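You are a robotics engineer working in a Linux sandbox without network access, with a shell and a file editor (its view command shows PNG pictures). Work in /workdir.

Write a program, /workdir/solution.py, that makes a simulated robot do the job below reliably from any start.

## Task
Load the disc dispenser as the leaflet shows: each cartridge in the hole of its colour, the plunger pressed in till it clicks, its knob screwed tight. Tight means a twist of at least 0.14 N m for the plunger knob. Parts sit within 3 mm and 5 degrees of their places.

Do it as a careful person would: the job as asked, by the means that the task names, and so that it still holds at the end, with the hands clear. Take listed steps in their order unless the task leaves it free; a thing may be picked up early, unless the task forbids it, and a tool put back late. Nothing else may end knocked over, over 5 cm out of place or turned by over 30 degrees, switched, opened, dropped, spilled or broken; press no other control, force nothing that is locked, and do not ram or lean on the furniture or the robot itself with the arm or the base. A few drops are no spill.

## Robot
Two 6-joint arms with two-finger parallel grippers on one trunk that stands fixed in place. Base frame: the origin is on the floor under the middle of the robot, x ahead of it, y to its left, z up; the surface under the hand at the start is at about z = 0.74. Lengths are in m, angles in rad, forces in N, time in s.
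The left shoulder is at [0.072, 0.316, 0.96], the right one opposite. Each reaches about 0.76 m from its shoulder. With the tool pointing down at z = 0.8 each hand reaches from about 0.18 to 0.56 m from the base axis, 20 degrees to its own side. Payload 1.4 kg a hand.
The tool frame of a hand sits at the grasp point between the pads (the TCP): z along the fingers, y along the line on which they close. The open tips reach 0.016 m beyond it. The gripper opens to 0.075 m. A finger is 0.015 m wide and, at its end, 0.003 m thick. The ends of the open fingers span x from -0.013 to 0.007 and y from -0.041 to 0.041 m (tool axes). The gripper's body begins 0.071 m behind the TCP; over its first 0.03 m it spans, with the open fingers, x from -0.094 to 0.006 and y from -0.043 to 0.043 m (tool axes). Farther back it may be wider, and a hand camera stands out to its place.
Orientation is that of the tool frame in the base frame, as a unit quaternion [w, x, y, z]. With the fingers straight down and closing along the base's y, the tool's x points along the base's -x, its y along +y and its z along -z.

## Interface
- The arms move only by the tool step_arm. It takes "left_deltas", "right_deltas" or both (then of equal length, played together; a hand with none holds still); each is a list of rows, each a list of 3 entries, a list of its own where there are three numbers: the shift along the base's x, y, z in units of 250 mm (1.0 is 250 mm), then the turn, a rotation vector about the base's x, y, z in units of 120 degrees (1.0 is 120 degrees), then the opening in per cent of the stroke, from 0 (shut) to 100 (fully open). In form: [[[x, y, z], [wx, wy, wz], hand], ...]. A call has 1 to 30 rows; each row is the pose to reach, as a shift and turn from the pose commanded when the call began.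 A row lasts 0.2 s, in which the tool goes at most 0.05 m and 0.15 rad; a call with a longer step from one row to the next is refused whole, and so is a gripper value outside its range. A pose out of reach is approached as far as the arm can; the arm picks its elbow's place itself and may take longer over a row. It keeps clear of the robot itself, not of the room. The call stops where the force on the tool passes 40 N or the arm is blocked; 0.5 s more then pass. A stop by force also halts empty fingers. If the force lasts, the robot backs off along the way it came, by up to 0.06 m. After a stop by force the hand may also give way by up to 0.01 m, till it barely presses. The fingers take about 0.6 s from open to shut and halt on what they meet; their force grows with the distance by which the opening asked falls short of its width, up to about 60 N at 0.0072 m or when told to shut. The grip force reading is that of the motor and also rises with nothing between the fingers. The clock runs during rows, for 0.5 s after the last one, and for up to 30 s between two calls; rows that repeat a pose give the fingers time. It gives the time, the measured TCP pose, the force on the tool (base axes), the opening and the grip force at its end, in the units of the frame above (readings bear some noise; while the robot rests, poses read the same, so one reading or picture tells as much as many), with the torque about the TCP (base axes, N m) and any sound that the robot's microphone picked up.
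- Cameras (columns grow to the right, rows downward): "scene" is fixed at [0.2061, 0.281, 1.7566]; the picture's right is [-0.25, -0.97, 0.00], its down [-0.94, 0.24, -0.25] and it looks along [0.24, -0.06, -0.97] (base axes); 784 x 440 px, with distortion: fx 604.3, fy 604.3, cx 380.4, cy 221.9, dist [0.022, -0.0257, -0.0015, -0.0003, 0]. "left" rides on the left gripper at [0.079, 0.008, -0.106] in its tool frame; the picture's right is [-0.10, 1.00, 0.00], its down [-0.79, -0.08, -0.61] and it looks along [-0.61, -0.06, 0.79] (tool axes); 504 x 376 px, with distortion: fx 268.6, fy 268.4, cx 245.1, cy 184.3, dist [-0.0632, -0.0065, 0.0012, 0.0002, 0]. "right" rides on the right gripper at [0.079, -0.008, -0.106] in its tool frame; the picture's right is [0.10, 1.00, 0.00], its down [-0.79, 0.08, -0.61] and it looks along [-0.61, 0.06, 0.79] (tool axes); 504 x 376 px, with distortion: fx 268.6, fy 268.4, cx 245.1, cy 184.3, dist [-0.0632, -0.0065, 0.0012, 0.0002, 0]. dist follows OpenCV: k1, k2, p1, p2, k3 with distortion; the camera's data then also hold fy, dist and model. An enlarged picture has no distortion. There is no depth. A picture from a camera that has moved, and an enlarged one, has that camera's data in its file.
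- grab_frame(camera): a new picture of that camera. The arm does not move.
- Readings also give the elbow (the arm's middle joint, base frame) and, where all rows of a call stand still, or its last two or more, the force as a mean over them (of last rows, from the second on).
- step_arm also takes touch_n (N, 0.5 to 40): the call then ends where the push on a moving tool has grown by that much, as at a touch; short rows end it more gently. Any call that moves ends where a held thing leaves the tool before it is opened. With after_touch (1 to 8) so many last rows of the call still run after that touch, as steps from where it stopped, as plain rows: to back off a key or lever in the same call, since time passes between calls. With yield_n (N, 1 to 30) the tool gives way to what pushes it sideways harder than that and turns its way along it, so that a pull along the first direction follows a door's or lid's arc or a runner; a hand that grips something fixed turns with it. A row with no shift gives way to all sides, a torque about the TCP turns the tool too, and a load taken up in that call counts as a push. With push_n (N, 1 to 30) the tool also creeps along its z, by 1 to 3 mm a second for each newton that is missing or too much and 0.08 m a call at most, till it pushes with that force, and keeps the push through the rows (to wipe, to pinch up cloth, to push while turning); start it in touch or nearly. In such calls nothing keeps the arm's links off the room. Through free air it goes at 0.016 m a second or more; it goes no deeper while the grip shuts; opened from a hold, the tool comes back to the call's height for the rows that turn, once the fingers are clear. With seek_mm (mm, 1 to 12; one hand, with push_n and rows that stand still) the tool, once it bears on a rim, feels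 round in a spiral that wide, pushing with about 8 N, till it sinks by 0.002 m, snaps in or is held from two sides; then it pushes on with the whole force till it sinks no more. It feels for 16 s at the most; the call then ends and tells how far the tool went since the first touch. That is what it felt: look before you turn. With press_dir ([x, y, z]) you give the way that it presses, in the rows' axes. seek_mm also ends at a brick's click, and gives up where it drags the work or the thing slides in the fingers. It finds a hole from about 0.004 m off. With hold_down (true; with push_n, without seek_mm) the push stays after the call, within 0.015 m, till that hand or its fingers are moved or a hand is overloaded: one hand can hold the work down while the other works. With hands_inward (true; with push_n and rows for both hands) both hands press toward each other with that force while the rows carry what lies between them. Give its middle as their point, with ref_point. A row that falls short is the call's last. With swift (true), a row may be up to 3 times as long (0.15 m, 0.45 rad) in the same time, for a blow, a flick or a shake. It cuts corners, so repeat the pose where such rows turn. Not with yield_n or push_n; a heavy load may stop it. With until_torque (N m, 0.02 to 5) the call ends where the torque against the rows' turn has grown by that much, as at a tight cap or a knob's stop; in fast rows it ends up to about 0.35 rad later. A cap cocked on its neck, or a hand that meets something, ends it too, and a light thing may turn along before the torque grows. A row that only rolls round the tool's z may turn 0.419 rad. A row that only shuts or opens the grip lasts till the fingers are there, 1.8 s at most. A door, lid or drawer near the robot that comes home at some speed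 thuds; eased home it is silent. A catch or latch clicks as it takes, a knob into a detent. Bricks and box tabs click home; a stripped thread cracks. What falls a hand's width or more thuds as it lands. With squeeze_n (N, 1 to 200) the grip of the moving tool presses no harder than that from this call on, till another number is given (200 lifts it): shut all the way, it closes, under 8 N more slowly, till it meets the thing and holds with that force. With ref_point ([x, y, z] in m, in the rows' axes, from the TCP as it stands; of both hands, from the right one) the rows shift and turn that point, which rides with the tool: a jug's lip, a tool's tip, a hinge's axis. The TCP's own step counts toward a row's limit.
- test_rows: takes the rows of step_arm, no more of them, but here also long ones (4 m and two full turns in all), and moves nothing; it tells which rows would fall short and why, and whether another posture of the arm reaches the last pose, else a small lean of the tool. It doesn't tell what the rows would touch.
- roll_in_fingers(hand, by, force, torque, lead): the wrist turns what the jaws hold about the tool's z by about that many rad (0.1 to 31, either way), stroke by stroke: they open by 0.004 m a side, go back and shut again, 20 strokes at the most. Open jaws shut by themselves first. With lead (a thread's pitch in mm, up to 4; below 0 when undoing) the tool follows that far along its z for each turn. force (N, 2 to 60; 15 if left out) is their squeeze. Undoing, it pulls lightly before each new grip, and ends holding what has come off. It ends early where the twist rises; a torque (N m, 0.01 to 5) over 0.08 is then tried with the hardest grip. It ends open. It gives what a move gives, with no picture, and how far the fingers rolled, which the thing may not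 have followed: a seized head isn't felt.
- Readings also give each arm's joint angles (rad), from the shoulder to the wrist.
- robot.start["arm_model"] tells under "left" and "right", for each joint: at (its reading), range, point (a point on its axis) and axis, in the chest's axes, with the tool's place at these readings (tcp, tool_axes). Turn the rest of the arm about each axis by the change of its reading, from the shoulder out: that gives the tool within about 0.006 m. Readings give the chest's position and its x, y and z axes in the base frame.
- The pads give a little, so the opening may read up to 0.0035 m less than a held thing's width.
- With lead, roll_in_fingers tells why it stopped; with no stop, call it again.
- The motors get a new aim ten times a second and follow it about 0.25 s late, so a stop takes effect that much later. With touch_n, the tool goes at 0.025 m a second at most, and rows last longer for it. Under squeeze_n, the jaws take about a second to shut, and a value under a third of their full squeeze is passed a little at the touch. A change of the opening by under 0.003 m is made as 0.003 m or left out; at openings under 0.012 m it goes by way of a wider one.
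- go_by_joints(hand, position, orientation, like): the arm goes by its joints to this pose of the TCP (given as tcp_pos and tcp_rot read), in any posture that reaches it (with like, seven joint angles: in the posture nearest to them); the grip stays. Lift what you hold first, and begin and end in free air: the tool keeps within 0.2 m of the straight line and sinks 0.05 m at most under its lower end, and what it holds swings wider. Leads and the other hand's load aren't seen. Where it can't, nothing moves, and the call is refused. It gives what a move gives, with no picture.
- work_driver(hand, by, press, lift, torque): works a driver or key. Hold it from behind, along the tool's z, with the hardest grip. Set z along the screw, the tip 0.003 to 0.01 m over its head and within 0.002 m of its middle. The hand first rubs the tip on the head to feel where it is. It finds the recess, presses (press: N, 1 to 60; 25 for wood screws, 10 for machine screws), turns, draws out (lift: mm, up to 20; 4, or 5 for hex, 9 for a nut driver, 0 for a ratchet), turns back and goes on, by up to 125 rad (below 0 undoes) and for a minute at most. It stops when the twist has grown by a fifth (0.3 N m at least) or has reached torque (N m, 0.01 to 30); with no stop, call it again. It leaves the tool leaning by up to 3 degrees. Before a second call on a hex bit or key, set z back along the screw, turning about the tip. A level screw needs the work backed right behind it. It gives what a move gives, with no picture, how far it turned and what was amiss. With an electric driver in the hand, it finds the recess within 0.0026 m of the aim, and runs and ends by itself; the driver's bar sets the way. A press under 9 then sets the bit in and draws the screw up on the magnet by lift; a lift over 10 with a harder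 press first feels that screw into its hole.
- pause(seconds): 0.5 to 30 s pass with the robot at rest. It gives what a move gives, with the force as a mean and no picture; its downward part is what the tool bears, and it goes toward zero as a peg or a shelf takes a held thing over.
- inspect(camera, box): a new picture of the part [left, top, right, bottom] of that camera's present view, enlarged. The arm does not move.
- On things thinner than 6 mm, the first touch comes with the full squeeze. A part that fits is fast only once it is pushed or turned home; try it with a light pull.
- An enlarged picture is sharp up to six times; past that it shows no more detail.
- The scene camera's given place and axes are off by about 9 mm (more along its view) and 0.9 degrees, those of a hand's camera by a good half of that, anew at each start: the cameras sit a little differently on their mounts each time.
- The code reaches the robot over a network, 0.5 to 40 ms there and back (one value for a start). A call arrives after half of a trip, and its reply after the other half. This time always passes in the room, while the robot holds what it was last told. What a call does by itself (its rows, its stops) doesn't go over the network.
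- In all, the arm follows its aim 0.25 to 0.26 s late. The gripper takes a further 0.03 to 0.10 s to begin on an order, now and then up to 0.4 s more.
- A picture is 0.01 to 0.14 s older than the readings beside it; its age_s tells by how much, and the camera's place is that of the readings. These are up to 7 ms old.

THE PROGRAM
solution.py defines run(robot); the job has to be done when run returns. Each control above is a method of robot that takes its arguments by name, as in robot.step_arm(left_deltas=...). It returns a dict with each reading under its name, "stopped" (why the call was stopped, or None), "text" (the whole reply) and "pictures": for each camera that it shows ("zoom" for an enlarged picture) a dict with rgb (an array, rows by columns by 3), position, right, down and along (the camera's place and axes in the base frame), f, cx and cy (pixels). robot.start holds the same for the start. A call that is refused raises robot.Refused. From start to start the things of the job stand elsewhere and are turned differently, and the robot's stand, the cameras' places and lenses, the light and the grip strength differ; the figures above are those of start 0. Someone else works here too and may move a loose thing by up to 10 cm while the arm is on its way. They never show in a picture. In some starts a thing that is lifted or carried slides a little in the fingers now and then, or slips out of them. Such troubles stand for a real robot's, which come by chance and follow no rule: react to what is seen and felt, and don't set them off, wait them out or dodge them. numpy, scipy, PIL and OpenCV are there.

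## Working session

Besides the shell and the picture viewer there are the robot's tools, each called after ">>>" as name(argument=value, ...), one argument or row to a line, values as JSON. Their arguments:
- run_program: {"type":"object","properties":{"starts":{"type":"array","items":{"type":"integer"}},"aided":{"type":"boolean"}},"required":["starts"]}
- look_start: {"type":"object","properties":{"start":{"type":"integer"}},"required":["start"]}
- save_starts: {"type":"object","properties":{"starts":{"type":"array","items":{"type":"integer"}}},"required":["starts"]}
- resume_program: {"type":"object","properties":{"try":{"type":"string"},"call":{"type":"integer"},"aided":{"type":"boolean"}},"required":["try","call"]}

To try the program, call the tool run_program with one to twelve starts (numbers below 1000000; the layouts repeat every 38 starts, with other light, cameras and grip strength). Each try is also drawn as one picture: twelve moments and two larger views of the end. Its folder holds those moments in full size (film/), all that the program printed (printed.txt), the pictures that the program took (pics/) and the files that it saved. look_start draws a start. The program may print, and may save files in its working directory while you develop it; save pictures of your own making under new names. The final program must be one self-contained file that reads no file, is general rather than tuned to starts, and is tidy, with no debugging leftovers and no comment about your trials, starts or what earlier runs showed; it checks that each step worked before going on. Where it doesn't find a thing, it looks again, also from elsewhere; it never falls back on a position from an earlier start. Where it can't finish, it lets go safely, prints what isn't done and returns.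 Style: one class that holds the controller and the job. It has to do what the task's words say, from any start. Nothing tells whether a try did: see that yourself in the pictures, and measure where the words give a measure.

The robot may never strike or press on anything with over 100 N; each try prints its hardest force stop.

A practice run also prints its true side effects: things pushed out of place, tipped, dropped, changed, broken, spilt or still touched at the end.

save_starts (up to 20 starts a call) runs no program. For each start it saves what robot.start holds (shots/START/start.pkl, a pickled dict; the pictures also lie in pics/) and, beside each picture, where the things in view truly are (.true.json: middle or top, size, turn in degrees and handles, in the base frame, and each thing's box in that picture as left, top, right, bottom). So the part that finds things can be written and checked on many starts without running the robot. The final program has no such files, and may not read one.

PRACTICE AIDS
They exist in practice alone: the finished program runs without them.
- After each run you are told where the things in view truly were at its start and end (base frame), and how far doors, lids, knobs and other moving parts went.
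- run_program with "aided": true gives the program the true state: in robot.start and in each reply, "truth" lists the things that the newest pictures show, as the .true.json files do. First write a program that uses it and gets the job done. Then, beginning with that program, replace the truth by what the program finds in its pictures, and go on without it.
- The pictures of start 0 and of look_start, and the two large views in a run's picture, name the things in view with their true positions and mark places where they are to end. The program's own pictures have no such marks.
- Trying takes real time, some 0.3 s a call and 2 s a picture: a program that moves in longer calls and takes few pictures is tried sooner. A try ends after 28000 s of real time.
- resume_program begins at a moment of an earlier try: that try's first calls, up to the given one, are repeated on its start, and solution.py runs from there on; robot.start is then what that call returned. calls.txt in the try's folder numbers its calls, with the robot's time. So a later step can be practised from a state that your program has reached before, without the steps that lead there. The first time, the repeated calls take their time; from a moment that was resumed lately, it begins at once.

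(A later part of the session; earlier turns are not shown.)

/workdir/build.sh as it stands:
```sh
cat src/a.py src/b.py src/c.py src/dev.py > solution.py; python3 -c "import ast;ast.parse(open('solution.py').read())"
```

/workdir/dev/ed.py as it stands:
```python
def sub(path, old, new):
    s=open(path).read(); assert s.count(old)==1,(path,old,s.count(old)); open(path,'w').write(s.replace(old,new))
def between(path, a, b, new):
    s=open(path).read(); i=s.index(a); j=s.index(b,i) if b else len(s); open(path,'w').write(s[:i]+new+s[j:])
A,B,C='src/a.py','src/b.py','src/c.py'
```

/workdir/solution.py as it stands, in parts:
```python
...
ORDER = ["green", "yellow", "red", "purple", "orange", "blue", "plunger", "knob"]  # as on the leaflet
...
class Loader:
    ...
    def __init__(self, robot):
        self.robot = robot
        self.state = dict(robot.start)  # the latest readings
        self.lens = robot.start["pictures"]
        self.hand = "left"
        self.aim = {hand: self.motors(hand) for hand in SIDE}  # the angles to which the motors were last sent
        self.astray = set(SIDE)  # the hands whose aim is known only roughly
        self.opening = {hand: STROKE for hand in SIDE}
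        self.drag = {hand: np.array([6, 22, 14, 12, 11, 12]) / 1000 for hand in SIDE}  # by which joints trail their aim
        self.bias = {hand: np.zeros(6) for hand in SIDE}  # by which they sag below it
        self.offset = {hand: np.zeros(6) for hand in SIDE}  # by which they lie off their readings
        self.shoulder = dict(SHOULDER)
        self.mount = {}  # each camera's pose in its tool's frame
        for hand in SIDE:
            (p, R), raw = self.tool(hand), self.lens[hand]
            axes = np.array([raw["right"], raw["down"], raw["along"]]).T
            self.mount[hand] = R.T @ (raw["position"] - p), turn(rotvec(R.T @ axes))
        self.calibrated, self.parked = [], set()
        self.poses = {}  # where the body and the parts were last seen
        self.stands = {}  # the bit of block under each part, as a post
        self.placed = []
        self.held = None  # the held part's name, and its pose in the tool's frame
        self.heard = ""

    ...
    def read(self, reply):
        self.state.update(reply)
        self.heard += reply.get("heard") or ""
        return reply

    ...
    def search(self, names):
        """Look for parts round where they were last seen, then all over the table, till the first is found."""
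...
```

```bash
        """How the TCP, or another point that rides with the tool, follows each motor at these angles."""
        shoulder, q = self.shoulder[self.hand], q + self.offset[self.hand]
        p, R = forward(shoulder, q)
        local = np.zeros(3) if point is None else R.T @ (point - p)
        moved = [forward(shoulder, q + 1e-5 * e) for e in np.eye(6)]
        return np.array([p1 - p + (R1 - R) @ local for p1, R1 in moved]).T / 1e-5

    def command(self, aims, **options):
        """Send the motors through these angles."""
        hand, shoulder, rows = self.hand, SHOULDER[self.hand], []
        self.parked.discard(hand)
        for aim in aims:
            last = rows[-1] if rows else self.aim[hand]
            (p0, R0), (p1, R1) = forward(shoulder, last), forward(shoulder, aim)
            count = int(max(np.linalg.norm(p1 - p0) / 0.045, np.linalg.norm(rotvec(R1 @ R0.T)) / 0.135)) + 1
            rows += list(np.linspace(last, aim, count + 1)[1:])
        for chunk in np.array_split(rows, (len(rows) + 29) // 30):
            p0, R0 = forward(shoulder, self.aim[hand])
            deltas = [[((p - p0) / 0.25).tolist(), (rotvec(R @ R0.T) / np.radians(120)).tolist(),
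                       100 * self.opening[hand] / STROKE] for p, R in (forward(shoulder, q) for q in chunk)]
            reply = self.read(self.robot.step_arm(**{hand + "_deltas": deltas}, **options))
            self.aim[hand] = chunk[-1]
            if reply["stopped"]:
                self.guess_aim()
                raise RuntimeError(reply["stopped"])

    def guess_aim(self):
        """After a stop, tell roughly from the motors' effort at which angles they now aim."""
        hand, reply = self.hand, self.read(self.robot.pause(seconds=2))
        q, force = self.motors(), reply.get(hand + "_mean force", reply[hand + "_wrist_force"])
        self.aim[hand] = q - np.r_[force @ self.levers(q)[:, :3], 0, 0, 0] / STIFFNESS
        self.astray.add(hand)

    def find_aim(self):
        """Rock the free arm either way: what the motors aim at lies midway between the places where it rests."""
        hand, centre, ends = self.hand, self.aim[self.hand], []
        for way in (-1, 1, -1):
            self.command([centre + way * np.array([0.03, 0.06, -0.06, 0.05, 0.05, 0.05])] * 5)
            ends.append(self.motors())
        self.say('  aim off by', hand, ((np.mean(ends[1:], 0) + self.bias[hand] - centre) * 1000).round(), (np.diff(ends[1:], axis=0) * 500).round())
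        self.aim[hand] = self.aim[hand] + np.mean(ends[1:], 0) + self.bias[hand] - centre
        self.astray.discard(hand)

    def drive(self, path, learn=True, push=0):
        """Follow a path of angles, leading each joint by its friction and by what a downward push (N) takes."""
        hand = self.hand
        path = np.vstack([self.motors(), np.clip(path, JOINT_LOW - [0, 0, 0.1, 0, 0, 0] - 0.04, JOINT_HIGH + 0.04)])
        lead = np.clip(np.diff(path, axis=0) * (len(path) - 1) / 0.002, -1, 1)
        centres = path + self.bias[hand]
        if push:
            centres -= [push * self.levers(q)[2] / STIFFNESS for q in path]
        aims = centres[1:] + lead * self.drag[hand]
        first = centres[0] + 0.8 * lead[0] * self.drag[hand]
        rest = centres[-1] + 0.4 * lead[-1] * self.drag[hand]
        settling = 5 if path[:, 2].min() < 1 and np.ptp(path[:, 2]) > 0.1 else 2
        self.command([first, *aims, *[aims[-1]] * settling, rest])
        if learn and hand not in self.astray:
            short = np.clip(path[-1] - self.motors(), -0.01, 0.01) * (np.abs(lead[-1]) == 1)
            self.bias[hand] += 0.2 * short
            self.drag[hand] = np.clip(self.drag[hand] + 0.2 * short * lead[-1], 0.002, 0.045)

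    def move(self, p, R=None, pace=0.03, **options):
        """Take the TCP to a pose, sweeping round the shoulder, by about pace metres a row."""
        shoulder, (p0, R0) = self.shoulder[self.hand], self.tool()
        sweep = bearing(shoulder, p) - bearing(shoulder, p0)
        end, R = swivelled(p, R0 if R is None else R, shoulder, -sweep)
        twist = self.angles(end, R)[5] - self.angles(p0, R0)[5]
        swing = rotvec(about(2, -twist) @ R @ R0.T)
        count = int(max(np.linalg.norm(p - p0) / pace, (abs(twist) + np.linalg.norm(swing)) / 0.11)) + 2
        shares = np.linspace(0, 1, count + 1)[1:]
        shares = 0.5 * shares + 0.25 * (1 - np.cos(np.pi * shares))
        path = np.array([self.angles(p0 + s * (end - p0), about(2, s * twist) @ turn(s * swing) @ R0) for s in shares])
        path[:, 0] += shares * sweep
        self.drive(path, **options)

    def swivel(self, centre, angle, sink=0.0, push=0):
        """Turn the hand about the upright through a point."""
        p, R = self.tool()
        shares = np.linspace(0, 1, int(abs(angle) / 0.11) + 2)[1:]
        path = [self.angles(*swivelled(p - s * sink * UP, R, centre, s * angle)) for s in shares]
        self.drive(path, learn=False, push=push)

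    def nudge(self, change, **options):
        self.drive([self.motors() + change], **options)

    def press(self, force):
        self.nudge(np.zeros(6), learn=False, push=force)

    def rise(self, height=CLEAR, **options):
        p = self.tool()[0]
        if p[2] < height - 0.008:
            self.move(np.r_[p[:2], height], **options)

    def grip(self, opening, force=None):
        self.opening[self.hand] = opening
        self.command([self.aim[self.hand]] * 3, **({"squeeze_n": force} if force else {}))

    def leftmost(self):
        """How far to the left a hand may go, as the bench ends at a wall there."""
        return max(self.poses["body"][0][1] + 0.33, 0.35) if "body" in self.poses else 0.35

    def park(self):
        if self.hand not in self.parked:
            self.rise()
            y = min(0.46 * SIDE[self.hand], self.leftmost())
            self.move(np.array([0.285 if abs(y) < 0.42 else 0.25, y, 0.99]), attitude(0, 0.1))
            if self.hand in self.astray:
                self.find_aim()
            self.parked.add(self.hand)

    def use(self, hand):
        """Go on with this hand, which has to be empty; the other one is parked."""
        if hand != self.hand or hand in self.astray:
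            self.park()
            self.hand = hand

    # What is known of the things

    def target(self, name):
        """The pose in which a part belongs."""
        p, R = self.poses["body"]
        return p + R @ (UP * SHAPES[name].seat + (hole_place(name) if name in RINGS else 0)), R

    def held_pose(self):
        p, R = self.tool()
        return p + R @ self.held[1], R @ self.held[2]

    def pose(self, name):
        return self.held_pose() if self.held and self.held[0] == name else self.poses[name]

    def height(self, name):
        """How far above its place a part was last known to be."""
        p, R = self.target(name)
        return (self.pose(name)[0] - p) @ R[:, 2]

    def entered(self, name):
        """Whether a part was last known to be in its hole, or on the stud."""
        if name not in self.poses:
            return False
        (p, R), height = self.target(name), self.height(name)
        aside = np.linalg.norm(self.pose(name)[0] - p - height * R[:, 2])
        return bool(aside < 0.008 and -0.008 < height < SHAPES[name].mouth - 0.002)

    def posts(self, without):
        """All that is known to be on the table or in the hand, but for one thing."""
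        poses = {name: self.target(name) if name in self.placed else self.pose(name) for name in self.poses}
        posts = [post for name, pose in poses.items() if name != without for post in posts_of(name, *pose)]
        return np.reshape(posts + list(self.stands.values()), (-1, 5))

    # Seeing

    def camera(self, name):
        raw = self.lens[name]
        if name in SIDE:
            p, R = self.tool(name)
            p, R = p + R @ self.mount[name][0], R @ self.mount[name][1]
        else:
            p, R = raw["position"], np.array([raw["right"], raw["down"], raw["along"]]).T
        return {"p": p, "R": R, "f": raw["f"], "centre": np.array([raw["cx"], raw["cy"]])}

    def look(self, points, margin, name=None):
        """An enlarged picture of some points and a margin round them."""
        name = name or self.hand
        camera, points = self.camera(name), np.atleast_2d(points)
        uv = project(camera, points)
        pad = margin * camera["f"] / np.maximum((points - camera["p"]) @ camera["R"][:, 2:], 0.05)
        size = np.array(self.lens[name]["rgb"].shape[1::-1])
        low = np.clip((uv - pad).min(0), 0, size - 40)
        high = np.clip((uv + pad).max(0), low + 40, size)
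        raw = self.robot.inspect(camera=name, box=[int(v) for v in (*low, *high)])["pictures"]["zoom"]
        return develop(raw, camera["p"], camera["R"])

    def look_at(self, name, p, R, margin=0.012):
        return self.look([p, p - R[:, 2] * SHAPES[name].length], SHAPES[name].radius + margin)

    def fit(self, pic, name, p, R, spread):
        """Fit a thing's outline, leaving out what the fingers and the other things hide."""
        posts, (tool_p, tool_R), gap = self.posts(name), self.tool(), self.width() / 2 - 0.0006
        posts = posts[np.linalg.norm(posts[:, :2] - p[:2], axis=1) < 0.2]

        def hidden(points):
            sight = pic["p"] - points
            sight /= np.linalg.norm(sight, axis=1, keepdims=True)
            lines = points[:, None] + sight[:, None] * np.arange(0.002, 0.13, 0.005)[:, None]
            x, y, z = np.moveaxis((lines - tool_p) @ tool_R, -1, 0)
            fingers = (x < 0.008) & (x > z - 0.026) & (z < 0.017) & (abs(y) > gap) & (abs(y) < gap + 0.007 - 0.2 * z)
            return (fingers | (clearance(lines, posts) < 0)).any(1)

        return self.note(name, pic, hidden, fit_outline(pic, name, p, R, spread, hidden))

    def see_body(self, radius=0.015, near=None):
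        """Whether the body shows within that radius of where it was, or of another place; its pose is renewed."""
        tracking = near is None and radius < 0.02
        near = self.poses["body"][0] if near is None else near
        pic = self.look(near, 0.045 + radius)
        if self.hand in self.calibrated:
            spreads, heights = [leeway([3, 3, 2.5], [0.8, 0.8, 2])], [near[2] if tracking else TOP]
        else:
            spreads, heights = [leeway([6, 6, 10], [5, 5, 3])] * 2, [TOP, TOP + 0.025, TOP - 0.025]
        known = [(near, level(self.poses["body"][1]))] if tracking else []
        spotted = (pose for height in heights for pose in spot_body(pic, np.r_[near[:2], height], radius, 2))
        for p, R in chain(known, spotted):
            for spread in spreads:
                p, R, share = self.fit(pic, "body", p, R, spread)
            if share > 0.5:
                self.poses["body"] = p, R
                return True
        return False

    def see_part(self, name, radius=0.0, pose=None, least=0.3):
        """Find a standing part at or round a pose, trying farther along the line of sight while it fits badly."""
        p, R = pose or self.poses[name]
        pic = self.look_at(name, p, R, 0.012 + radius)
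        sight = (p - pic["p"]) / np.linalg.norm(p - pic["p"])
        axes = about(2, np.arctan2(sight[1], sight[0]))
        guesses = [(p, R)] + (spot_upright(pic, name, p, radius, 2) if radius else [])
        tries = [(guesses[0], 0.0025 * axes[:, 0], 0.72), *[(guess, 0.008 * axes[:, 0], 0.72) for guess in guesses],
                 *[(guess, 0.016 * sight, 0.6) for guess in guesses[:2]]]
        best = least - 0.05
        for guess, depth, enough in tries:
            if best < enough:
                spread = leeway([0, 2.5, 1.5], [1, 1, 0], axes)
                spread[:3, 0] = depth
                p, R, share = self.fit(pic, name, *guess, spread)
                if share > best + 0.05:
                    best, self.poses[name] = share, (p, R)
        return best > least

    def see_seated(self, name, height):
        """Whether a part shows in its hole or on the stud, about that far above its place."""
        if not self.see_body():
            return False
        p, R = self.target(name)
        p = p + height * R[:, 2]
        p, R, share = self.fit(self.look_at(name, p, R), name, p, R, leeway([0.4, 0.4, 4], [0.7, 0.7, 0]))
        if share > 0.3:
            self.poses[name] = p, R
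        return share > 0.3

    def follow(self, name, radius=0.0):
        """Look at a part anew. One that sits in the body is followed by way of the body."""
        if not self.entered(name):
            return self.see_part(name, radius)
        height, seen = self.height(name), self.see_body(max(radius, 0.015))
        p, R = self.target(name)
        self.poses[name] = p + height * R[:, 2], R
        return seen

    def see_held(self, whole=False):
        """Check that the part is still in the fingers, and see how it has slid and pivoted there.

        Its distance from the camera is trusted only when its whole length shows.
        """
        name, (p, R), (tool_p, tool_R) = self.held[0], self.held_pose(), self.tool()
        if self.width() < 0.0065:
            self.poses[name], self.held = (p, R), None
            raise RuntimeError(f"the {name} part is not in the fingers")
        pic, best = self.look_at(name, p, R), 0.2
        axes = np.c_[np.cross(tool_R[:, 1], R[:, 2]), tool_R[:, 1], R[:, 2]]
        for slide, pivot in [(1, 1), (5, 5), (7, 20)]:
            spread = leeway([slide * (1 if whole and name != "knob" else 0.1), 0.4, slide], [0.5, pivot, 0], axes)
            spread[:3, 4] = np.cross(spread[3:, 4], p - tool_p - tool_R @ PAD)
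            seen_p, seen_R, share = self.fit(pic, name, p, R, spread)
            if share > best + 0.05:
                best, self.held = share, (name, tool_R.T @ (seen_p - tool_p), tool_R.T @ seen_R)
            if best > 0.7 or (best > 0.35 and pivot > 1):
                break
        return best > 0.2

    # Finding things

    def view(self, point, swing=0.0, pitch=0.45, away=0.22, height=CLEAR):
        """Bring the hand's camera to look at a point, from as near that direction as the arm allows."""
        for ease in np.arange(0, 1.01, 0.05):
            R = attitude(bearing(SHOULDER[self.hand], point) + swing * (1 - ease ** 2), pitch + ease * (0.9 - pitch))
            sight = R @ [-0.35, 0, 0.94]
            p = point - sight * max(away, 0.15 / -sight[2]) - R @ self.mount[self.hand][0]
            p[2] = max(p[2], height)
            if self.strain(self.hand, p, R) < 1.5:
                self.rise(height)
                self.move(p, R)
                return True
        return False

    def nearer_hand(self, point):
        return min(self.calibrated or SIDE,
                   key=lambda hand: np.linalg.norm(point - SHOULDER[hand]) - 0.08 * (hand == self.hand))

    def find_body(self):
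        """Find the body anywhere: by the hand's camera as it stands, by the scene camera, by looking round."""
        if "body" in self.poses and self.see_body(0.12):
            return
        middle, height = np.array([0.48, 0, TOP]), self.tool()[0][2] if self.held else CLEAR
        leads = [p for p, _ in spot_body(self.look(middle, 0.5, "scene"), middle, 0.45, 1)]
        leads += [self.poses["body"][0]] if "body" in self.poses else []
        for swing, point in product((0, 0.7, -0.7), leads + [np.array([x, y, TOP]) for x, y in LOOKOUTS]):
            if not self.held:
                self.use(self.nearer_hand(point))
            if self.view(point, swing, away=0.28, height=height) and self.see_body(0.14, point):
                return
        raise LookupError("the dispenser's body was not found")

    def identify(self, pic, name, near):
        """Take a closer look at what may be a part in a picture, standing in its block or on the table."""
        shape = SHAPES[name]
        for in_block in [False] if name == "knob" else [True, False]:
            top = np.r_[near[:2], shape.standing if in_block else TABLE + shape.length]
            for p, R in spot_upright(pic, name, top, 0.22, 3 if in_block else 2):
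                if np.linalg.norm((p - self.poses["body"][0])[:2]) < 0.06:
                    continue
                if in_block:
                    self.stands[name] = [*p[:2], 0.028, TABLE, 0.777]
                if self.see_part(name, 0.012, (p, R), 0.6 if name == "knob" else 0.55):
                    return True
                self.stands.pop(name, None)
                self.poses.pop(name, None)
        return False

    def search(self, names):
        """Look for parts round where they were last seen, then all over the table, till the first is found."""
        missing = list(names)
        leads = [self.poses[names[0]][0][:2]] if names[0] in self.poses else []
        for name in names:
            self.poses.pop(name, None)
            self.stands.pop(name, None)
        lookouts = sorted(LOOKOUTS[:4], key=lambda xy: -xy[1] * SIDE[self.hand]) + LOOKOUTS[4:]
        for swing in (0, 0.8, -0.8):
            for x, y in leads + lookouts:
                point = np.array([x, y, 0.78])
                self.use(self.nearer_hand(point))
                self.opening[self.hand] = STROKE
                if not self.view(point, swing, away=0.33):
                    continue
                pic = self.look(point, 0.3)
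                self.wide(pic)
                missing = [name for name in missing if not self.identify(pic, name, point)]
                if names[0] not in missing and (len(names) < len(ORDER) or not missing):
                    return
            if names[0] not in missing:
                return
        raise LookupError(f"the {names[0]} part was not found")

    # Calibrating

    def fingertips(self):
        p, R = self.tool()
        return p + (TIP + np.outer([-0.5, 0.5], [0, STROKE + 0.0031, 0])) @ R.T

    def fit_mount(self, pics):
        """Find the camera's place on the hand from the open fingertips, which alone stay dark in all pictures."""
        (p, R), tips = self.tool(), self.fingertips()
        seen = spot_tips(np.max([pic["image"].mean(2) for pic in pics], 0), project(pics[-1], tips))
        if seen is None:
            return False
        rays, gap = ray(pics[-1], seen), tips[1] - tips[0]
        rays *= np.linalg.lstsq(np.c_[-rays[0], rays[1]], gap, rcond=None)[0][:, None]
        if np.linalg.norm(rays[1] - rays[0] - gap) > 0.002:
            return False
        self.mount[self.hand] = R.T @ ((tips - rays).mean(0) - p), self.mount[self.hand][1]
        return True

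    def fit_arm(self, sightings):
        """Find the joints' offsets and the camera's mounting with which the body stands still and level.

        The shoulder is shifted so that the TCP's reading stays true with the hand hanging straight ahead.
        """
        hand, (mount_p, mount_R) = self.hand, self.mount[self.hand]
        ahead = SHOULDER[hand] + [0.35, 0, 0]
        home = inverse(SHOULDER[hand], ahead, DOWN)

        def shoulder(x):
            return ahead - forward(np.zeros(3), home + x[:6])[0] + x[12] * UP

        def mount(x):
            return TIP + x[6:9] + turn(x[9:12]) @ (mount_p - TIP), turn(x[9:12]) @ mount_R

        def bodies(x):
            camera_p, camera_R = mount(x)
            for q, p, R in sightings:
                tool_p, tool_R = forward(shoulder(x), q + x[:6])
                yield tool_p + tool_R @ (camera_p + camera_R @ p), tool_R @ camera_R @ R

        def misses(x):
            found = list(bodies(x))
            flat = [[(p[2] - TOP) / 0.001, *(R[:2, 2] / 0.003)] for p, R in found]
            still = [[*((p1 - p0)[:2] / 0.0015), rotvec(R1 @ R0.T)[2] / 0.005]
                     for (p0, R0), (p1, R1) in zip(found, found[1:])]
            likely = x / np.repeat([0.01, 0.08, 0.0005, 0.007, 0.003], [3, 3, 3, 3, 1])
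            return np.r_[np.ravel(flat), np.ravel(still), likely]

        x = least_squares(misses, np.zeros(13), loss="soft_l1", x_scale=0.01).x
        x = least_squares(misses, x, loss="cauchy", f_scale=2, x_scale=0.01).x
        self.offset[hand], self.mount[hand], self.shoulder[hand] = x[:6], mount(x), shoulder(x)
        self.poses["body"] = list(bodies(x))[-1]
        self.say('cal', hand, len(sightings), np.degrees(x[:6]).round(1), ((shoulder(x) - SHOULDER[hand]) * 1000).round(1), 'res', np.abs(misses(x)[:-13]).max().round(1), np.std(misses(x)[:-13]).round(2), 'body', self.poses["body"][0])
        self.calibrated.append(hand)

    def calibrate(self):
        """Look at the body from several sides to learn how the hand and its camera lie off the motors' readings."""
        sightings, pics = [], []
        views = [(0.9, 0.5), (0.45, 0.15), (0, 0.7), (-0.45, 0.15), (-0.9, 0.5), (0, 0.3), (0.7, 0.7), (-0.7, 0.7)]
        for swing, pitch in views * 2:
            near = np.r_[self.poses["body"][0][:2], TOP]
            if not self.view(near, swing, pitch):
                continue
            if self.see_body(0.05, near) or self.see_body(0.13, near):
                camera, (p, R) = self.camera(self.hand), self.poses["body"]
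                sightings.append((self.motors(), camera["R"].T @ (p - camera["p"]), camera["R"].T @ R))
            pics.append(self.look(self.fingertips(), 0.02))
            if len(sightings) >= 5 and self.fit_mount(pics):
                self.fit_arm(sightings)
                return

    # Planning

    def strain(self, hand, p, R):
        """0 for a pose well within the arm's reach, 10 at its limit or near the wall, and over 1000 out of reach."""
        q = self.angles(p, R, hand)
        spare = np.minimum(q - JOINT_LOW, JOINT_HIGH - q).min()
        outside = max(p[1], (p - R @ WRIST)[1]) - self.leftmost()
        return 10 * max(1 - spare / 0.35, 0) ** 3 + 1000 * (spare < 0) + 100 * max(outside, 0)

    def best_grasp(self, hand, name, p, R, pitch):
        """The cheapest way round to hold a part at a pose and to lift it: its cost and the tool's attitude."""
        points, posts = hand_points(SHAPES[name].opening), self.posts(name)
        lift = UP * min(carry_lift(name, p), 0.04 if name == "knob" else 1)
        best = 1e4, 0, None
        for swing in np.radians(sorted(range(-100, 101, 10), key=abs)):
            tool_R = attitude(bearing(self.shoulder[hand], p) + swing, pitch)
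            tool_p = grasp_point(name, p, R, tool_R)
            cost = swing ** 2 + self.strain(hand, tool_p, tool_R) + 0.3 * self.strain(hand, tool_p + lift, tool_R)
            if cost < min(best[0], 300):
                tight = (1 - clearance(tool_p + points[:, :3] @ tool_R.T, posts) / points[:, 3]).max()
                sight = np.linspace(tool_p + tool_R @ self.mount[hand][0], p - np.outer([0.002, 0.02], R[:, 2]), 25)
                hidden = (clearance(sight, posts) < 0.004).any(0).mean()
                best = min(best, (cost + hidden + 10 * max(tight, 0) ** 2 + 1000 * (tight > 0.8), swing, tool_R))
        return best[0], best[2]

    def plan(self, name):
        """The best hand and attitude to take a part with; one that also reaches the part's place, if there is any."""
        ways = []
        for hand, pitch in product(self.calibrated, np.radians(np.arange(5, 71, 5))):
            here, tool_R = self.best_grasp(hand, name, *self.poses[name], pitch)
            if here < 300:
                there = min(self.best_grasp(hand, name, *self.target(name), pitch)[0], 100)
                ways.append((here + there + 6 * (pitch - 0.4) ** 2 + 0.5 * (hand != self.hand), hand, tool_R))
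        if not ways:
            raise RuntimeError(f"the {name} part is out of reach")
        self.say(name, 'plan', *[(round(float(c), 1), h, round(np.degrees(np.arccos(-R[2, 2])))) for c, h, R in [min(ways, key=lambda way: way[0])]])
        return min(ways, key=lambda way: way[0])[1:]

    def held_pitch(self):
        """The hand's pitch at which the held part is upright."""
        axis = self.held[2][:, 2]
        return np.arctan2(-axis[0], -axis[2])

    # Taking and carrying a part

    def hover(self, name, tool_R):
        """Look down on a part from the side from which it is to be taken; how far it is from where it was expected."""
        self.rise()
        self.opening[self.hand] = SHAPES[name].opening
        top, R = self.poses[name]
        above = np.r_[grasp_point(name, top, R, tool_R)[:2], CLEAR]
        self.move(backed_off(above, tool_R, top - R[:, 2] * SHAPES[name].length / 2), tool_R)
        if not self.follow(name, 0.025):
            raise RuntimeError(f"the {name} part is not where it was")
        return np.linalg.norm(self.poses[name][0] - top)

    def descend(self, p, R):
        """Move the empty hand in among the things, and check that nothing held it up."""
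        self.move(p, R, pace=0.02)
        if np.linalg.norm(p - self.tool()[0]) > 0.015:
            raise RuntimeError("something is in the hand's way")

    def approach(self, name, tool_R):
        """Go on from hovering to just over a part."""
        p = grasp_point(name, *self.poses[name], tool_R) + 0.028 * UP
        if np.linalg.norm((p - self.tool()[0])[:2]) > 0.02:
            self.move(np.r_[p[:2], max(p[2], 0.91)], tool_R)
        self.descend(p, tool_R)
        if not (self.follow(name) or self.follow(name, 0.025)):
            raise RuntimeError(f"the {name} part is not where it was")

    def take_hold(self, name):
        (p, R), (tool_p, tool_R) = self.poses[name], self.tool()
        self.held = name, tool_R.T @ (p - tool_p) * [1, 0, 1], tool_R.T @ R

    def close_in(self, name, tool_R):
        """Bring the open fingers round a part by sight, and grip it."""
        lead = np.zeros(3)
        for attempt in range(4):
            self.descend(grasp_point(name, *self.poses[name], tool_R) + lead, tool_R)
            if not self.follow(name):
                raise RuntimeError(f"the {name} part is not between the fingers")
            miss = grasp_point(name, *self.poses[name], tool_R) - self.tool()[0]
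            if np.linalg.norm(miss) < 0.0025 + 0.0005 * attempt:
                break
            lead += 0.7 * miss * (attempt > 0)
        self.take_hold(name)
        self.grip(0, SHAPES[name].squeeze)
        self.take_hold(name)  # the hand gives a little as it grips
        self.say('  gripped', attempt, (miss * 1000).round(1), self.width())

    def grasp(self, name):
        for _ in range(3):
            hand, tool_R = self.plan(name)
            self.use(hand)
            if self.hover(name, tool_R) < 0.01:
                break
        self.approach(name, tool_R)
        self.close_in(name, tool_R)

    def let_go(self):
        name = self.held[0]
        self.poses[name], self.held = self.held_pose(), None
        self.grip(SHAPES[name].opening)

    def fetch(self, name):
        """Take a part from wherever it is and lift it clear."""
        if name not in self.poses:
            self.search([name])
        self.grasp(name)
        self.see_held()
        p, lift = self.tool()[0], carry_lift(name, self.poses[name][0])
        self.move(p + min(lift, 0.045) * UP, pace=0.012)
        self.see_held()
        self.rise(p[2] + lift)
        self.see_held(whole=True)
        self.say('  lifted', self.lean())

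    def present(self, height, place=None, **options):
        """Hold the part upright, that far above its place or above another one."""
        (p, R), (tool_p, tool_R) = self.held_pose(), self.tool()
        goal_p, goal_R = place or self.target(self.held[0])
        axis = np.cross(R[:, 2], goal_R[:, 2])
        swing = turn(axis * np.arccos(min(R[:, 2] @ goal_R[:, 2], 1)) / (np.linalg.norm(axis) + 1e-9))
        self.move(goal_p + height * goal_R[:, 2] + swing @ (tool_p - p), swing @ tool_R, **options)

    def bring(self):
        """Carry the held part over its place; False if the arm can't reach there with the part as it is held."""
        name = self.held[0]
        for _ in range(4):
            p, R = self.target(name)
            cost, tool_R = self.best_grasp(self.hand, name, p, R, self.held_pitch())
            if cost >= 100:
                return False
            above = p + carry_lift(name, p) * UP - tool_R @ self.held[1]
            self.move(backed_off(above, tool_R, self.poses["body"][0]), tool_R)
            self.see_held(whole=True)
            if not self.see_body(0.03):
                self.find_body()
            if np.linalg.norm(self.target(name)[0] - p) < 0.025:
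                break
        self.present(carry_lift(name, p) - 0.005)
        self.say('  over', self.lean())
        return True

    def set_down(self):
        """Stand the held part on a free spot of the table, from which it can be taken anew."""
        name, ways = self.held[0], []
        posts = self.posts(name)
        for x, y in product(np.arange(0.32, 0.53, 0.05), np.arange(-0.3, 0.31, 0.05)):
            p = np.array([x, y, TABLE + SHAPES[name].length])
            room = (np.linalg.norm(posts[:, :2] - p[:2], axis=1) - posts[:, 2]).min()
            if room > 0.06:
                cost, tool_R = self.best_grasp(self.hand, name, p, np.eye(3), self.held_pitch())
                far = max(np.linalg.norm(p - SHOULDER[hand]) for hand in self.calibrated)
                if cost < 300:
                    ways.append((cost + 20 * far - 20 * min(room, 0.12), p, tool_R))
        if not ways:
            raise RuntimeError(f"there is no spot to put the {name} part down")
        _, p, tool_R = min(ways, key=lambda way: way[0])
        self.say('  set down at', p)
        self.move(p + carry_lift(name, p) * UP - tool_R @ self.held[1], tool_R)
        for height, pace in [(0.03, 0.02), (0.01, 0.01), (-0.004, 0.004)]:
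            self.see_held(whole=True)
            self.present(height, (p, np.eye(3)), pace=pace, learn=height > 0)
            self.say('    down', self.held_pose()[0], self.lean())
        self.press(0)
        self.let_go()
        self.stands.pop(name, None)
        self.rise(pace=0.015)

    # Putting a part in

    def mouth_error(self, sure=True):
        """From the held part's lower end to the mouth of its hole, as a fresh look shows it."""
        name, shape = self.held[0], SHAPES[self.held[0]]
        if not all([self.see_held(), self.see_body()]) and sure:
            raise RuntimeError(f"the {name} part and its place are not both in sight")
        (p, R), (goal_p, goal_R) = self.held_pose(), self.target(name)
        return goal_p + (shape.mouth - shape.length) * goal_R[:, 2] - p + shape.length * R[:, 2]

    def end_levers(self):
        """How the held part's lower end follows each motor."""
        p, R = self.held_pose()
        return self.levers(self.motors(), p - R[:, 2] * SHAPES[self.held[0]].length)

    def line_up(self, beyond):
        """Trim the wrist till sinking the shoulder alone would take the part's end through the mouth; its error then.

        The aim lies that much beyond the mouth as the camera sees it, since distance is what the camera tells worst.
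        """
        sight = (self.poses["body"][0] - self.camera(self.hand)["p"]) * [1, 1, 0]
        for trims in range(10):
            error, levers = self.mouth_error() + beyond * sight / np.linalg.norm(sight), self.end_levers()
            wrist = np.linalg.solve(levers[:, [1, 3, 4]], error)[1:]
            trim = levers[:, 3:5] @ wrist
            self.say('    trim', trims, (error * 1000).round(1), (trim * 1000).round(1), self.lean())
            if np.linalg.norm(trim[:2]) < 0.001 + 0.0001 * max(trims - 4, 0):
                return error
            if min(-error[2], trim[2] - error[2]) < 0.0025 or -error[2] > 0.016:
                self.present(SHAPES[self.held[0]].mouth + 0.008, pace=0.006)
            else:
                self.nudge(np.r_[0, 0, 0, wrist, 0])
        return None

    def enter(self):
        """Bring the held part's lower end into its hole, or onto the stud; False if it stays on the rim."""
        name, mouth = self.held[0], SHAPES[self.held[0]].mouth
        self.present(mouth + 0.017, pace=0.015)
        self.mouth_error()
        for beyond in np.array([0.3, 1, -1, 2.3, -2.3, 0, 3.6, -3.6]) / 1000:
            self.present(mouth + 0.007, pace=0.006)
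            error = self.line_up(beyond)
            for depth in [] if error is None else [0.008, 0.012, 0.015]:
                self.nudge(np.r_[0, (error[2] - depth) / self.end_levers()[2, 1], 0, 0, 0, 0], learn=False)
                error = self.mouth_error()
                self.say('  dived', beyond * 1000, depth * 1000, (error * 1000).round(1), self.lean())
                if np.linalg.norm(error[:2]) > abs(beyond) + 0.003 or (depth > 0.01 and error[2] < 0.001):
                    break
                if error[2] > (0.003 if name == "knob" else 0.0045):
                    return True
            self.move(self.tool()[0] + 0.012 * UP, pace=0.006)
        self.present(mouth + 0.017, pace=0.015)
        return False

    def sink(self, height, enough):
        """Lower the held part in its hole, and see that it followed."""
        name = self.held[0]
        for extra in (0, 0.003, 0.007):
            if self.height(name) > enough:
                self.present(height - extra, pace=0.007, learn=False)
                self.mouth_error(sure=False)
                self.say('  sunk', round(self.height(name) * 1000, 1), self.lean())
        if self.height(name) > enough + 0.008:
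            raise RuntimeError(f"the {name} part sticks in its hole")

    def see_in_place(self, name, height):
        """Draw the hand back and look, from other sides if need be, whether a part sits in the body."""
        self.rise(min(self.tool()[0][2] + 0.035, CLEAR), pace=0.015)
        for swing in (None, 0, 0.8, -0.8):
            if swing is not None and self.view(self.poses["body"][0], swing) and not self.see_body(0.03):
                self.find_body()
            if self.see_seated(name, height):
                self.say('  placed', round(self.height(name) * 1000, 1))
                return True
        return False

    def seat_cartridge(self, name):
        self.sink(0.025, 0.033)
        self.sink(-0.003, 0.002)
        self.let_go()
        return self.see_in_place(name, 0) and self.height(name) < 0.002

    def seat_plunger(self):
        """Press the plunger in, harder and harder, till it clicks."""
        self.sink(0.027, 0.034)
        self.sink(0.008, 0.014)
        for force in range(6, 34, 3):
            if "snap" in self.heard:
                break
            with suppress(RuntimeError):  # a hard push may count as a blocked arm
                self.press(force)
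        self.say('  pressed', force - 3, self.heard)
        self.press(0)
        self.let_go()
        return self.see_in_place("plunger", 0) and self.height("plunger") < (0.002 if "snap" in self.heard else 0.0003)

    # Screwing the knob

    def stroke_plan(self):
        """The hand, its attitude at the start of a stroke, and the stroke's angle."""
        place, ways = self.target("knob"), []
        for hand, pitch in product(self.calibrated, np.radians(np.arange(15, 66, 5))):
            yaws = bearing(self.shoulder[hand], place[0]) + np.arange(-1.3, 1.31, 0.05)
            tools = {yaw: attitude(yaw, pitch) for yaw in yaws}
            free = [yaw for yaw, R in tools.items() if self.strain(hand, grasp_point("knob", *place, R), R) < 3]
            if len(free) > 6:
                cost = 2 * pitch ** 2 - np.ptp(free) + 0.3 * (hand != self.hand)
                ways.append((cost, hand, tools[max(free)], np.ptp(free)))
        if not ways:
            raise RuntimeError("the knob can't be turned where it is")
        return min(ways, key=lambda way: way[0])[1:]

    def twist_knob(self, angle, push, seating):
        """Turn the held knob clockwise, pressing it down, till it is tight or takes the body along.

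        The steps are short once it is seating. Gives the twist at the end, and whether the body was seen to follow.
        """
        heading, moment, twist, dragged = self.poses["body"][1], self.hand + "_moment", 0, False
        self.press(push)
        self.moments = []
        while angle > 0.03 and twist < TIGHT and not dragged:
            step = min(0.1 if seating or twist > FRICTION else 0.24, angle)
            self.swivel(self.held_pose()[0], -step, step / (2 * np.pi) * LEAD, push)
            angle -= step
            twist = self.state[moment][2]
            self.moments.append(twist)
            if twist > FRICTION:
                twist = np.mean([twist] + [self.read(self.robot.pause(seconds=0.5))[moment][2] for _ in range(3)])
                seating = seating or twist > FRICTION + 0.02
                dragged = self.see_body() and rotvec(heading @ self.poses["body"][1].T)[2] > 0.05
                self.moments.append((float(twist.round(2)), float(np.degrees(rotvec(heading @ self.poses["body"][1].T)[2]).round(1))))
        self.say('  stroke', push, self.moments, 'call', self.robot.n)
        return twist, dragged

    def screw_knob(self):
        """Screw the knob down stroke by stroke; whether it ends tight and seated."""
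        if self.held:
            self.press(0)
            self.let_go()
            if not (self.see_in_place("knob", 0.005) and self.entered("knob")):
                return False
        hand, tool_R, angle = self.stroke_plan()
        self.say('strokes', hand, round(angle, 2), np.degrees(np.arccos(-tool_R[2, 2])).round())
        self.use(hand)
        self.hover("knob", tool_R)
        self.approach("knob", tool_R)
        push, twist = 9, 0
        for _ in range(int(40 / angle) + 1):
            p, R = self.target("knob")
            self.poses["knob"] = p + 0.002 * UP, R
            self.close_in("knob", tool_R)
            self.say('  body', self.poses["body"][0], np.degrees(rotvec(level(self.poses["body"][1]))[2]).round(1))
            twist, dragged = self.twist_knob(angle, push, twist > FRICTION)
            self.press(0)
            self.let_go()
            if twist > TIGHT - 0.05 * dragged:
                return self.see_in_place("knob", 0) and self.height("knob") < 0.0025
            push = min(push + 3 * dragged, 15)  # a harder push holds the body better on the table
            self.swivel(self.target("knob")[0], rotvec(tool_R @ self.tool()[1].T)[2])
        return False

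    # The whole job

    def prepare(self):
        """Park both hands, calibrate them on the body, and find the parts."""
        for self.hand in SIDE:
            self.park()
        self.find_body()
        for hand in sorted(set(SIDE) - set(self.calibrated), key=lambda hand: hand != self.hand):
            self.use(hand)
            self.calibrate()
        if not self.calibrated:
            raise RuntimeError("the dispenser's body was not seen well enough")
        self.search(ORDER)

    def install(self, name):
        """One attempt at getting a part into its place; whether it is there and fast."""
        if not self.entered(name):
            if not self.held:
                self.fetch(name)
            if not (self.bring() and self.enter()):
                self.set_down()
                return False
        if name == "knob":
            return self.screw_knob()
        if not self.held:
            self.grasp(name)
        return self.seat_plunger() if name == "plunger" else self.seat_cartridge(name)

    def recover(self, name):
        """After a mishap, bring the hand clear and, if the part isn't in it, look for the part anew."""
        if self.held and (self.entered(name) or self.width() < 0.0065):
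            self.press(0)
            self.let_go()
        if self.held:
            self.rise(self.tool()[0][2] + carry_lift(name, self.held_pose()[0]), pace=0.015)
            if self.see_held(whole=True):
                return
            self.set_down()
        self.grip(max(self.opening[self.hand], SHAPES[name].opening))
        if name in self.poses and np.linalg.norm((self.poses[name][0] - self.poses["body"][0])[:2]) < 0.07:
            heights = [max(self.height(name), 0), 0.002] if self.entered(name) else [0.002]
            if any(self.see_in_place(name, height) for height in heights):
                return
        self.find_body()
        self.search([other for other in ORDER[ORDER.index(name):] if other == name or other in RINGS])

    def persist(self, name):
        """Try to get a part into its place, again and again; the first one also gets the robot ready."""
        reason = "it would not go home"
        self.heard = ""
        for attempt in range(8):
            try:
                if len(self.poses) < 2:
                    self.prepare()
                elif attempt:
                    self.recover(name)
                if self.install(name):
                    return
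                self.say('  AGAIN', name)
            except (RuntimeError, self.robot.Refused) as mishap:
                self.say('  MISHAP', mishap, 'call', self.robot.n)
                reason = mishap
        raise RuntimeError(f"the {name} part could not be put in place: {reason}")

    def withdraw(self):
        """Leave what is held in its hole or on the table, and take the hand out of the way."""
        if self.held and self.entered(self.held[0]):
            self.let_go()
        elif self.held:
            self.rise(self.tool()[0][2] + carry_lift(self.held[0], self.held_pose()[0]))
            self.set_down()
        self.park()

    def load(self):
        try:
            for name in ORDER:
                self.persist(name)
                self.placed.append(name)
        except (RuntimeError, LookupError, ValueError) as trouble:
            print("Not done:", ", ".join(ORDER[len(self.placed):]), "-", trouble)
            self.say('FAILED', repr(trouble), __import__('traceback').format_exc())
        try:
            self.withdraw()
        except (RuntimeError, self.robot.Refused) as trouble:
            print("The hand could not be taken clear:", trouble)


E
python3 - <<'E'
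exec(open('/workdir/dev/ed.py').read())
D='src/dev.py'
sub(D,'''    def note(self, name, pic, result, outline):
        p, R, q = result
        self.dump(dict(tag='%s %.2f t%.0f' % (name, q, self.state['clock']), name=name, uv=outline_lines(pic, p, R, outline)[0].astype(np.float32), pose=(p, R), q=q), pic)
''','''    def note(self, name, pic, hidden, result):
        p, R, q = result
        self.dump(dict(tag='%s %.2f t%.0f' % (name, q, self.state['clock']), name=name, uv=outline_lines(pic, name, p, R, hidden)[0].astype(np.float32), pose=(p, R), q=q), pic)
        return result
''')
sub('dev/t17.py','''    def note(s,name,pic,result,outline):
        s.log.append((result,outline_lines(pic,*result[:2],outline)[0]))''','''    def note(s,name,pic,hidden,result):
        s.log.append((result,outline_lines(pic,name,*result[:2],hidden)[0])); return result''')
E
cat > final.py <<'E'
import re, ast
s=''.join(open(f'src/{n}.py').read() for n in 'abc')
s=s.replace('self.note(name, pic, hidden, fit_outline(pic, name, p, R, spread, hidden))','fit_outline(pic, name, p, R, spread, hidden)')
s=''.join(l for l in s.splitlines(True) if not re.match(r'\s*self\.(say\(|wide\(|moments)',l))
s+='def run(robot):\n    Loader(robot).load()\n'
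ast.parse(s); open('final_solution.py','w').write(s)
print(len(s.splitlines()),'lines; too long:',[i+1 for i,l in enumerate(s.splitlines()) if len(l)>120])
E
python3 final.py; sh build.sh; python3 -m pyflakes final_solution.py 2>&1 | head; python3 dev/t17.py "[('023_start15',[504,507])]"
```

```text
1283 lines; too long: []
python3.13: No module named pyflakes
023_start15 504 knob was 0.45 [0.41, 0.53, 0.9] [-10.5   7.7  10.6]
023_start15 507 knob was 0.45 [0.4, 0.39, 0.42] [-1.   0.8  0.8]
```

```bash
cd /workdir && python3 - <<'E'
exec(open('dev/ed.py').read())
sub(C,'''                self.stands.pop(name, None)
                self.poses.pop(name, None)
''','''                self.stands.pop(name, None)
''')
sub(C,'if len(self.poses) < 2:','if not self.ready:')
sub(C,'        self.search(ORDER)\n','        self.search(ORDER)\n        self.ready = True\n')
sub(C,'self.calibrated, self.parked = [], set()','self.calibrated, self.parked, self.ready = [], set(), False')
E
cat > src/test_setdown.py <<'E'
class Dev(Dev):
    done = set()
    def bring(self):
        name = self.held[0]
        if name in ('green', 'purple', 'plunger', 'knob') and name not in self.done:
            self.done.add(name); return False
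        return super().bring()
E
sh build.sh; cat src/test_setdown.py >> solution.py
```

```text
(no output)
```

>>> run_program(
  starts=[28,34,35,36],
)

```text
start 28: the program ran to its end; ended at 1065 s after 794 calls; force stops 0; side effects: none; picture: runs/025_start28/film.png
truly, at the start (base frame, m): dispenser body middle [0.408, -0.127, 0.782], turned 25.0 degrees; disc cartridge middle [0.57, 0.105, 0.787], turned -77.0 degrees; disc cartridge middle [0.516, 0.138, 0.787], turned -77.0 degrees; disc cartridge middle [0.58, 0.061, 0.787], turned -77.0 degrees; disc cartridge middle [0.537, 0.051, 0.787], turned -77.0 degrees; disc cartridge middle [0.56, 0.149, 0.787], turned -77.0 degrees; disc cartridge middle [0.526, 0.095, 0.787], turned -77.0 degrees; dispenser plunger middle [0.564, -0.314, 0.803], turned -125.0 degrees; plunger knob middle [0.598, -0.148, 0.755], turned 27.0 degrees; cartridge block middle [0.548, 0.1, 0.757], turned -77.0 degrees; plunger block middle [0.564, -0.314, 0.76], turned -125.0 degrees
truly, at the end (base frame, m): dispenser body middle [0.406, -0.125, 0.782], turned 22.0 degrees; disc cartridge middle [0.426, -0.1, 0.812], turned -97.0 degrees; disc cartridge middle [0.394, -0.094, 0.812], turned -111.0 degrees; disc cartridge middle [0.373, -0.12, 0.812], turned -118.0 degrees; disc cartridge middle [0.386, -0.151, 0.812], turned -94.0 degrees; disc cartridge middle [0.418, -0.156, 0.812], turned -104.0 degrees; disc cartridge middle [0.438, -0.13, 0.812], turned -114.0 degrees; dispenser plunger middle [0.406, -0.125, 0.833], turned -102.0 degrees; plunger knob middle [0.406, -0.125, 0.895], turned 24.0 degrees; plunger block middle [0.564, -0.314, 0.76], turned -125.0 degrees; cartridge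 block middle [0.548, 0.1, 0.757], turned -77.0 degrees

start 34: the program ran to its end; ended at 198 s after 192 calls; force stops 0; side effects: none; picture: runs/025_start34/film.png
truly, at the start (base frame, m): dispenser body middle [0.358, -0.014, 0.782], turned -11.0 degrees; disc cartridge middle [0.45, 0.161, 0.787], turned -102.0 degrees; disc cartridge middle [0.415, 0.214, 0.787], turned -102.0 degrees; disc cartridge middle [0.441, 0.117, 0.787], turned -102.0 degrees; disc cartridge middle [0.397, 0.126, 0.787], turned -102.0 degrees; disc cartridge middle [0.459, 0.205, 0.787], turned -102.0 degrees; disc cartridge middle [0.406, 0.17, 0.787], turned -102.0 degrees; dispenser plunger middle [0.437, -0.229, 0.803], turned -114.0 degrees; plunger knob middle [0.527, -0.057, 0.755], turned 106.0 degrees; cartridge block middle [0.428, 0.165, 0.757], turned -102.0 degrees; plunger block middle [0.437, -0.229, 0.76], turned -114.0 degrees
truly, at the end (base frame, m): dispenser body middle [0.358, -0.014, 0.782], turned -11.0 degrees; disc cartridge middle [0.45, 0.161, 0.787], turned -102.0 degrees; disc cartridge middle [0.415, 0.214, 0.787], turned -102.0 degrees; disc cartridge middle [0.318, 0.2, 0.782], turned -98.0 degrees; disc cartridge middle [0.397, 0.126, 0.787], turned -102.0 degrees; disc cartridge middle [0.459, 0.205, 0.787], turned -102.0 degrees; disc cartridge middle [0.406, 0.17, 0.787], turned -102.0 degrees; dispenser plunger middle [0.437, -0.229, 0.803], turned -114.0 degrees; plunger knob middle [0.527, -0.057, 0.755], turned 106.0 degrees; cartridge block middle [0.428, 0.165, 0.757], turned -102.0 degrees; plunger block middle [0.437, -0.229, 0.76], turned -114.0 degrees
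Not done: green, yellow, red, purple, orange, blue, plunger, knob - the green part could not be put in place: something is in the hand's way

start 35: the program ran to its end; ended at 667 s after 601 calls; force stops 0; side effects: none; picture: runs/025_start35/film.png
truly, at the start (base frame, m): dispenser body middle [0.43, -0.062, 0.782], turned 73.0 degrees; disc cartridge middle [0.452, 0.141, 0.787], turned -90.0 degrees; disc cartridge middle [0.408, 0.187, 0.787], turned -90.0 degrees; disc cartridge middle [0.452, 0.096, 0.787], turned -90.0 degrees; disc cartridge middle [0.407, 0.097, 0.787], turned -90.0 degrees; disc cartridge middle [0.453, 0.186, 0.787], turned -90.0 degrees; disc cartridge middle [0.407, 0.142, 0.787], turned -90.0 degrees; dispenser plunger middle [0.59, -0.224, 0.803], turned -103.0 degrees; plunger knob middle [0.441, -0.178, 0.755], turned -95.0 degrees; cartridge block middle [0.43, 0.142, 0.757], turned -90.0 degrees; plunger block middle [0.59, -0.224, 0.76], turned -103.0 degrees
truly, at the end (base frame, m): dispenser body middle [0.43, -0.062, 0.782], turned 73.0 degrees; disc cartridge middle [0.423, -0.03, 0.812], turned -110.0 degrees; disc cartridge middle [0.399, -0.052, 0.812], turned -117.0 degrees; disc cartridge middle [0.406, -0.085, 0.812], turned -112.0 degrees; disc cartridge middle [0.438, -0.094, 0.812], turned -121.0 degrees; disc cartridge middle [0.462, -0.072, 0.812], turned -127.0 degrees; disc cartridge middle [0.454, -0.04, 0.812], turned -137.0 degrees; dispenser plunger middle [0.43, -0.062, 0.833], turned -64.0 degrees; plunger knob middle [0.318, -0.251, 0.755], turned -101.0 degrees; cartridge block middle [0.43, 0.142, 0.757], turned -90.0 degrees; plunger block middle [0.59,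 -0.224, 0.76], turned -103.0 degrees
Not done: knob - the knob part could not be put in place: something is in the hand's way

start 36: the program ran to its end; ended at 570 s after 562 calls; force stops 0; side effects: none; picture: runs/025_start36/film.png
truly, at the start (base frame, m): dispenser body middle [0.483, -0.023, 0.782], turned 8.0 degrees; disc cartridge middle [0.472, 0.135, 0.787], turned -104.0 degrees; disc cartridge middle [0.44, 0.19, 0.787], turned -104.0 degrees; disc cartridge middle [0.462, 0.092, 0.787], turned -104.0 degrees; disc cartridge middle [0.418, 0.103, 0.787], turned -104.0 degrees; disc cartridge middle [0.483, 0.179, 0.787], turned -104.0 degrees; disc cartridge middle [0.429, 0.146, 0.787], turned -104.0 degrees; dispenser plunger middle [0.44, -0.22, 0.803], turned -101.0 degrees; plunger knob middle [0.373, -0.041, 0.755], turned -172.0 degrees; cartridge block middle [0.451, 0.141, 0.757], turned -104.0 degrees; plunger block middle [0.44, -0.22, 0.76], turned -101.0 degrees
truly, at the end (base frame, m): dispenser body middle [0.483, -0.023, 0.782], turned 8.0 degrees; disc cartridge middle [0.51, -0.003, 0.812], turned -126.0 degrees; disc cartridge middle [0.479, 0.01, 0.812], turned -132.0 degrees; disc cartridge middle [0.453, -0.011, 0.812], turned -116.0 degrees; disc cartridge middle [0.418, 0.103, 0.787], turned -104.0 degrees; disc cartridge middle [0.483, 0.179, 0.787], turned -104.0 degrees; disc cartridge middle [0.345, -0.127, 0.746], turned 146.0 degrees; dispenser plunger middle [0.44, -0.22, 0.803], turned -101.0 degrees; plunger knob middle [0.373, -0.041, 0.755], turned -172.0 degrees; cartridge block middle [0.451, 0.141, 0.757], turned -104.0 degrees; plunger block middle [0.44, -0.22, 0.76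], turned -101.0 degrees
Not done: purple, orange, blue, plunger, knob - the purple part was not found
```

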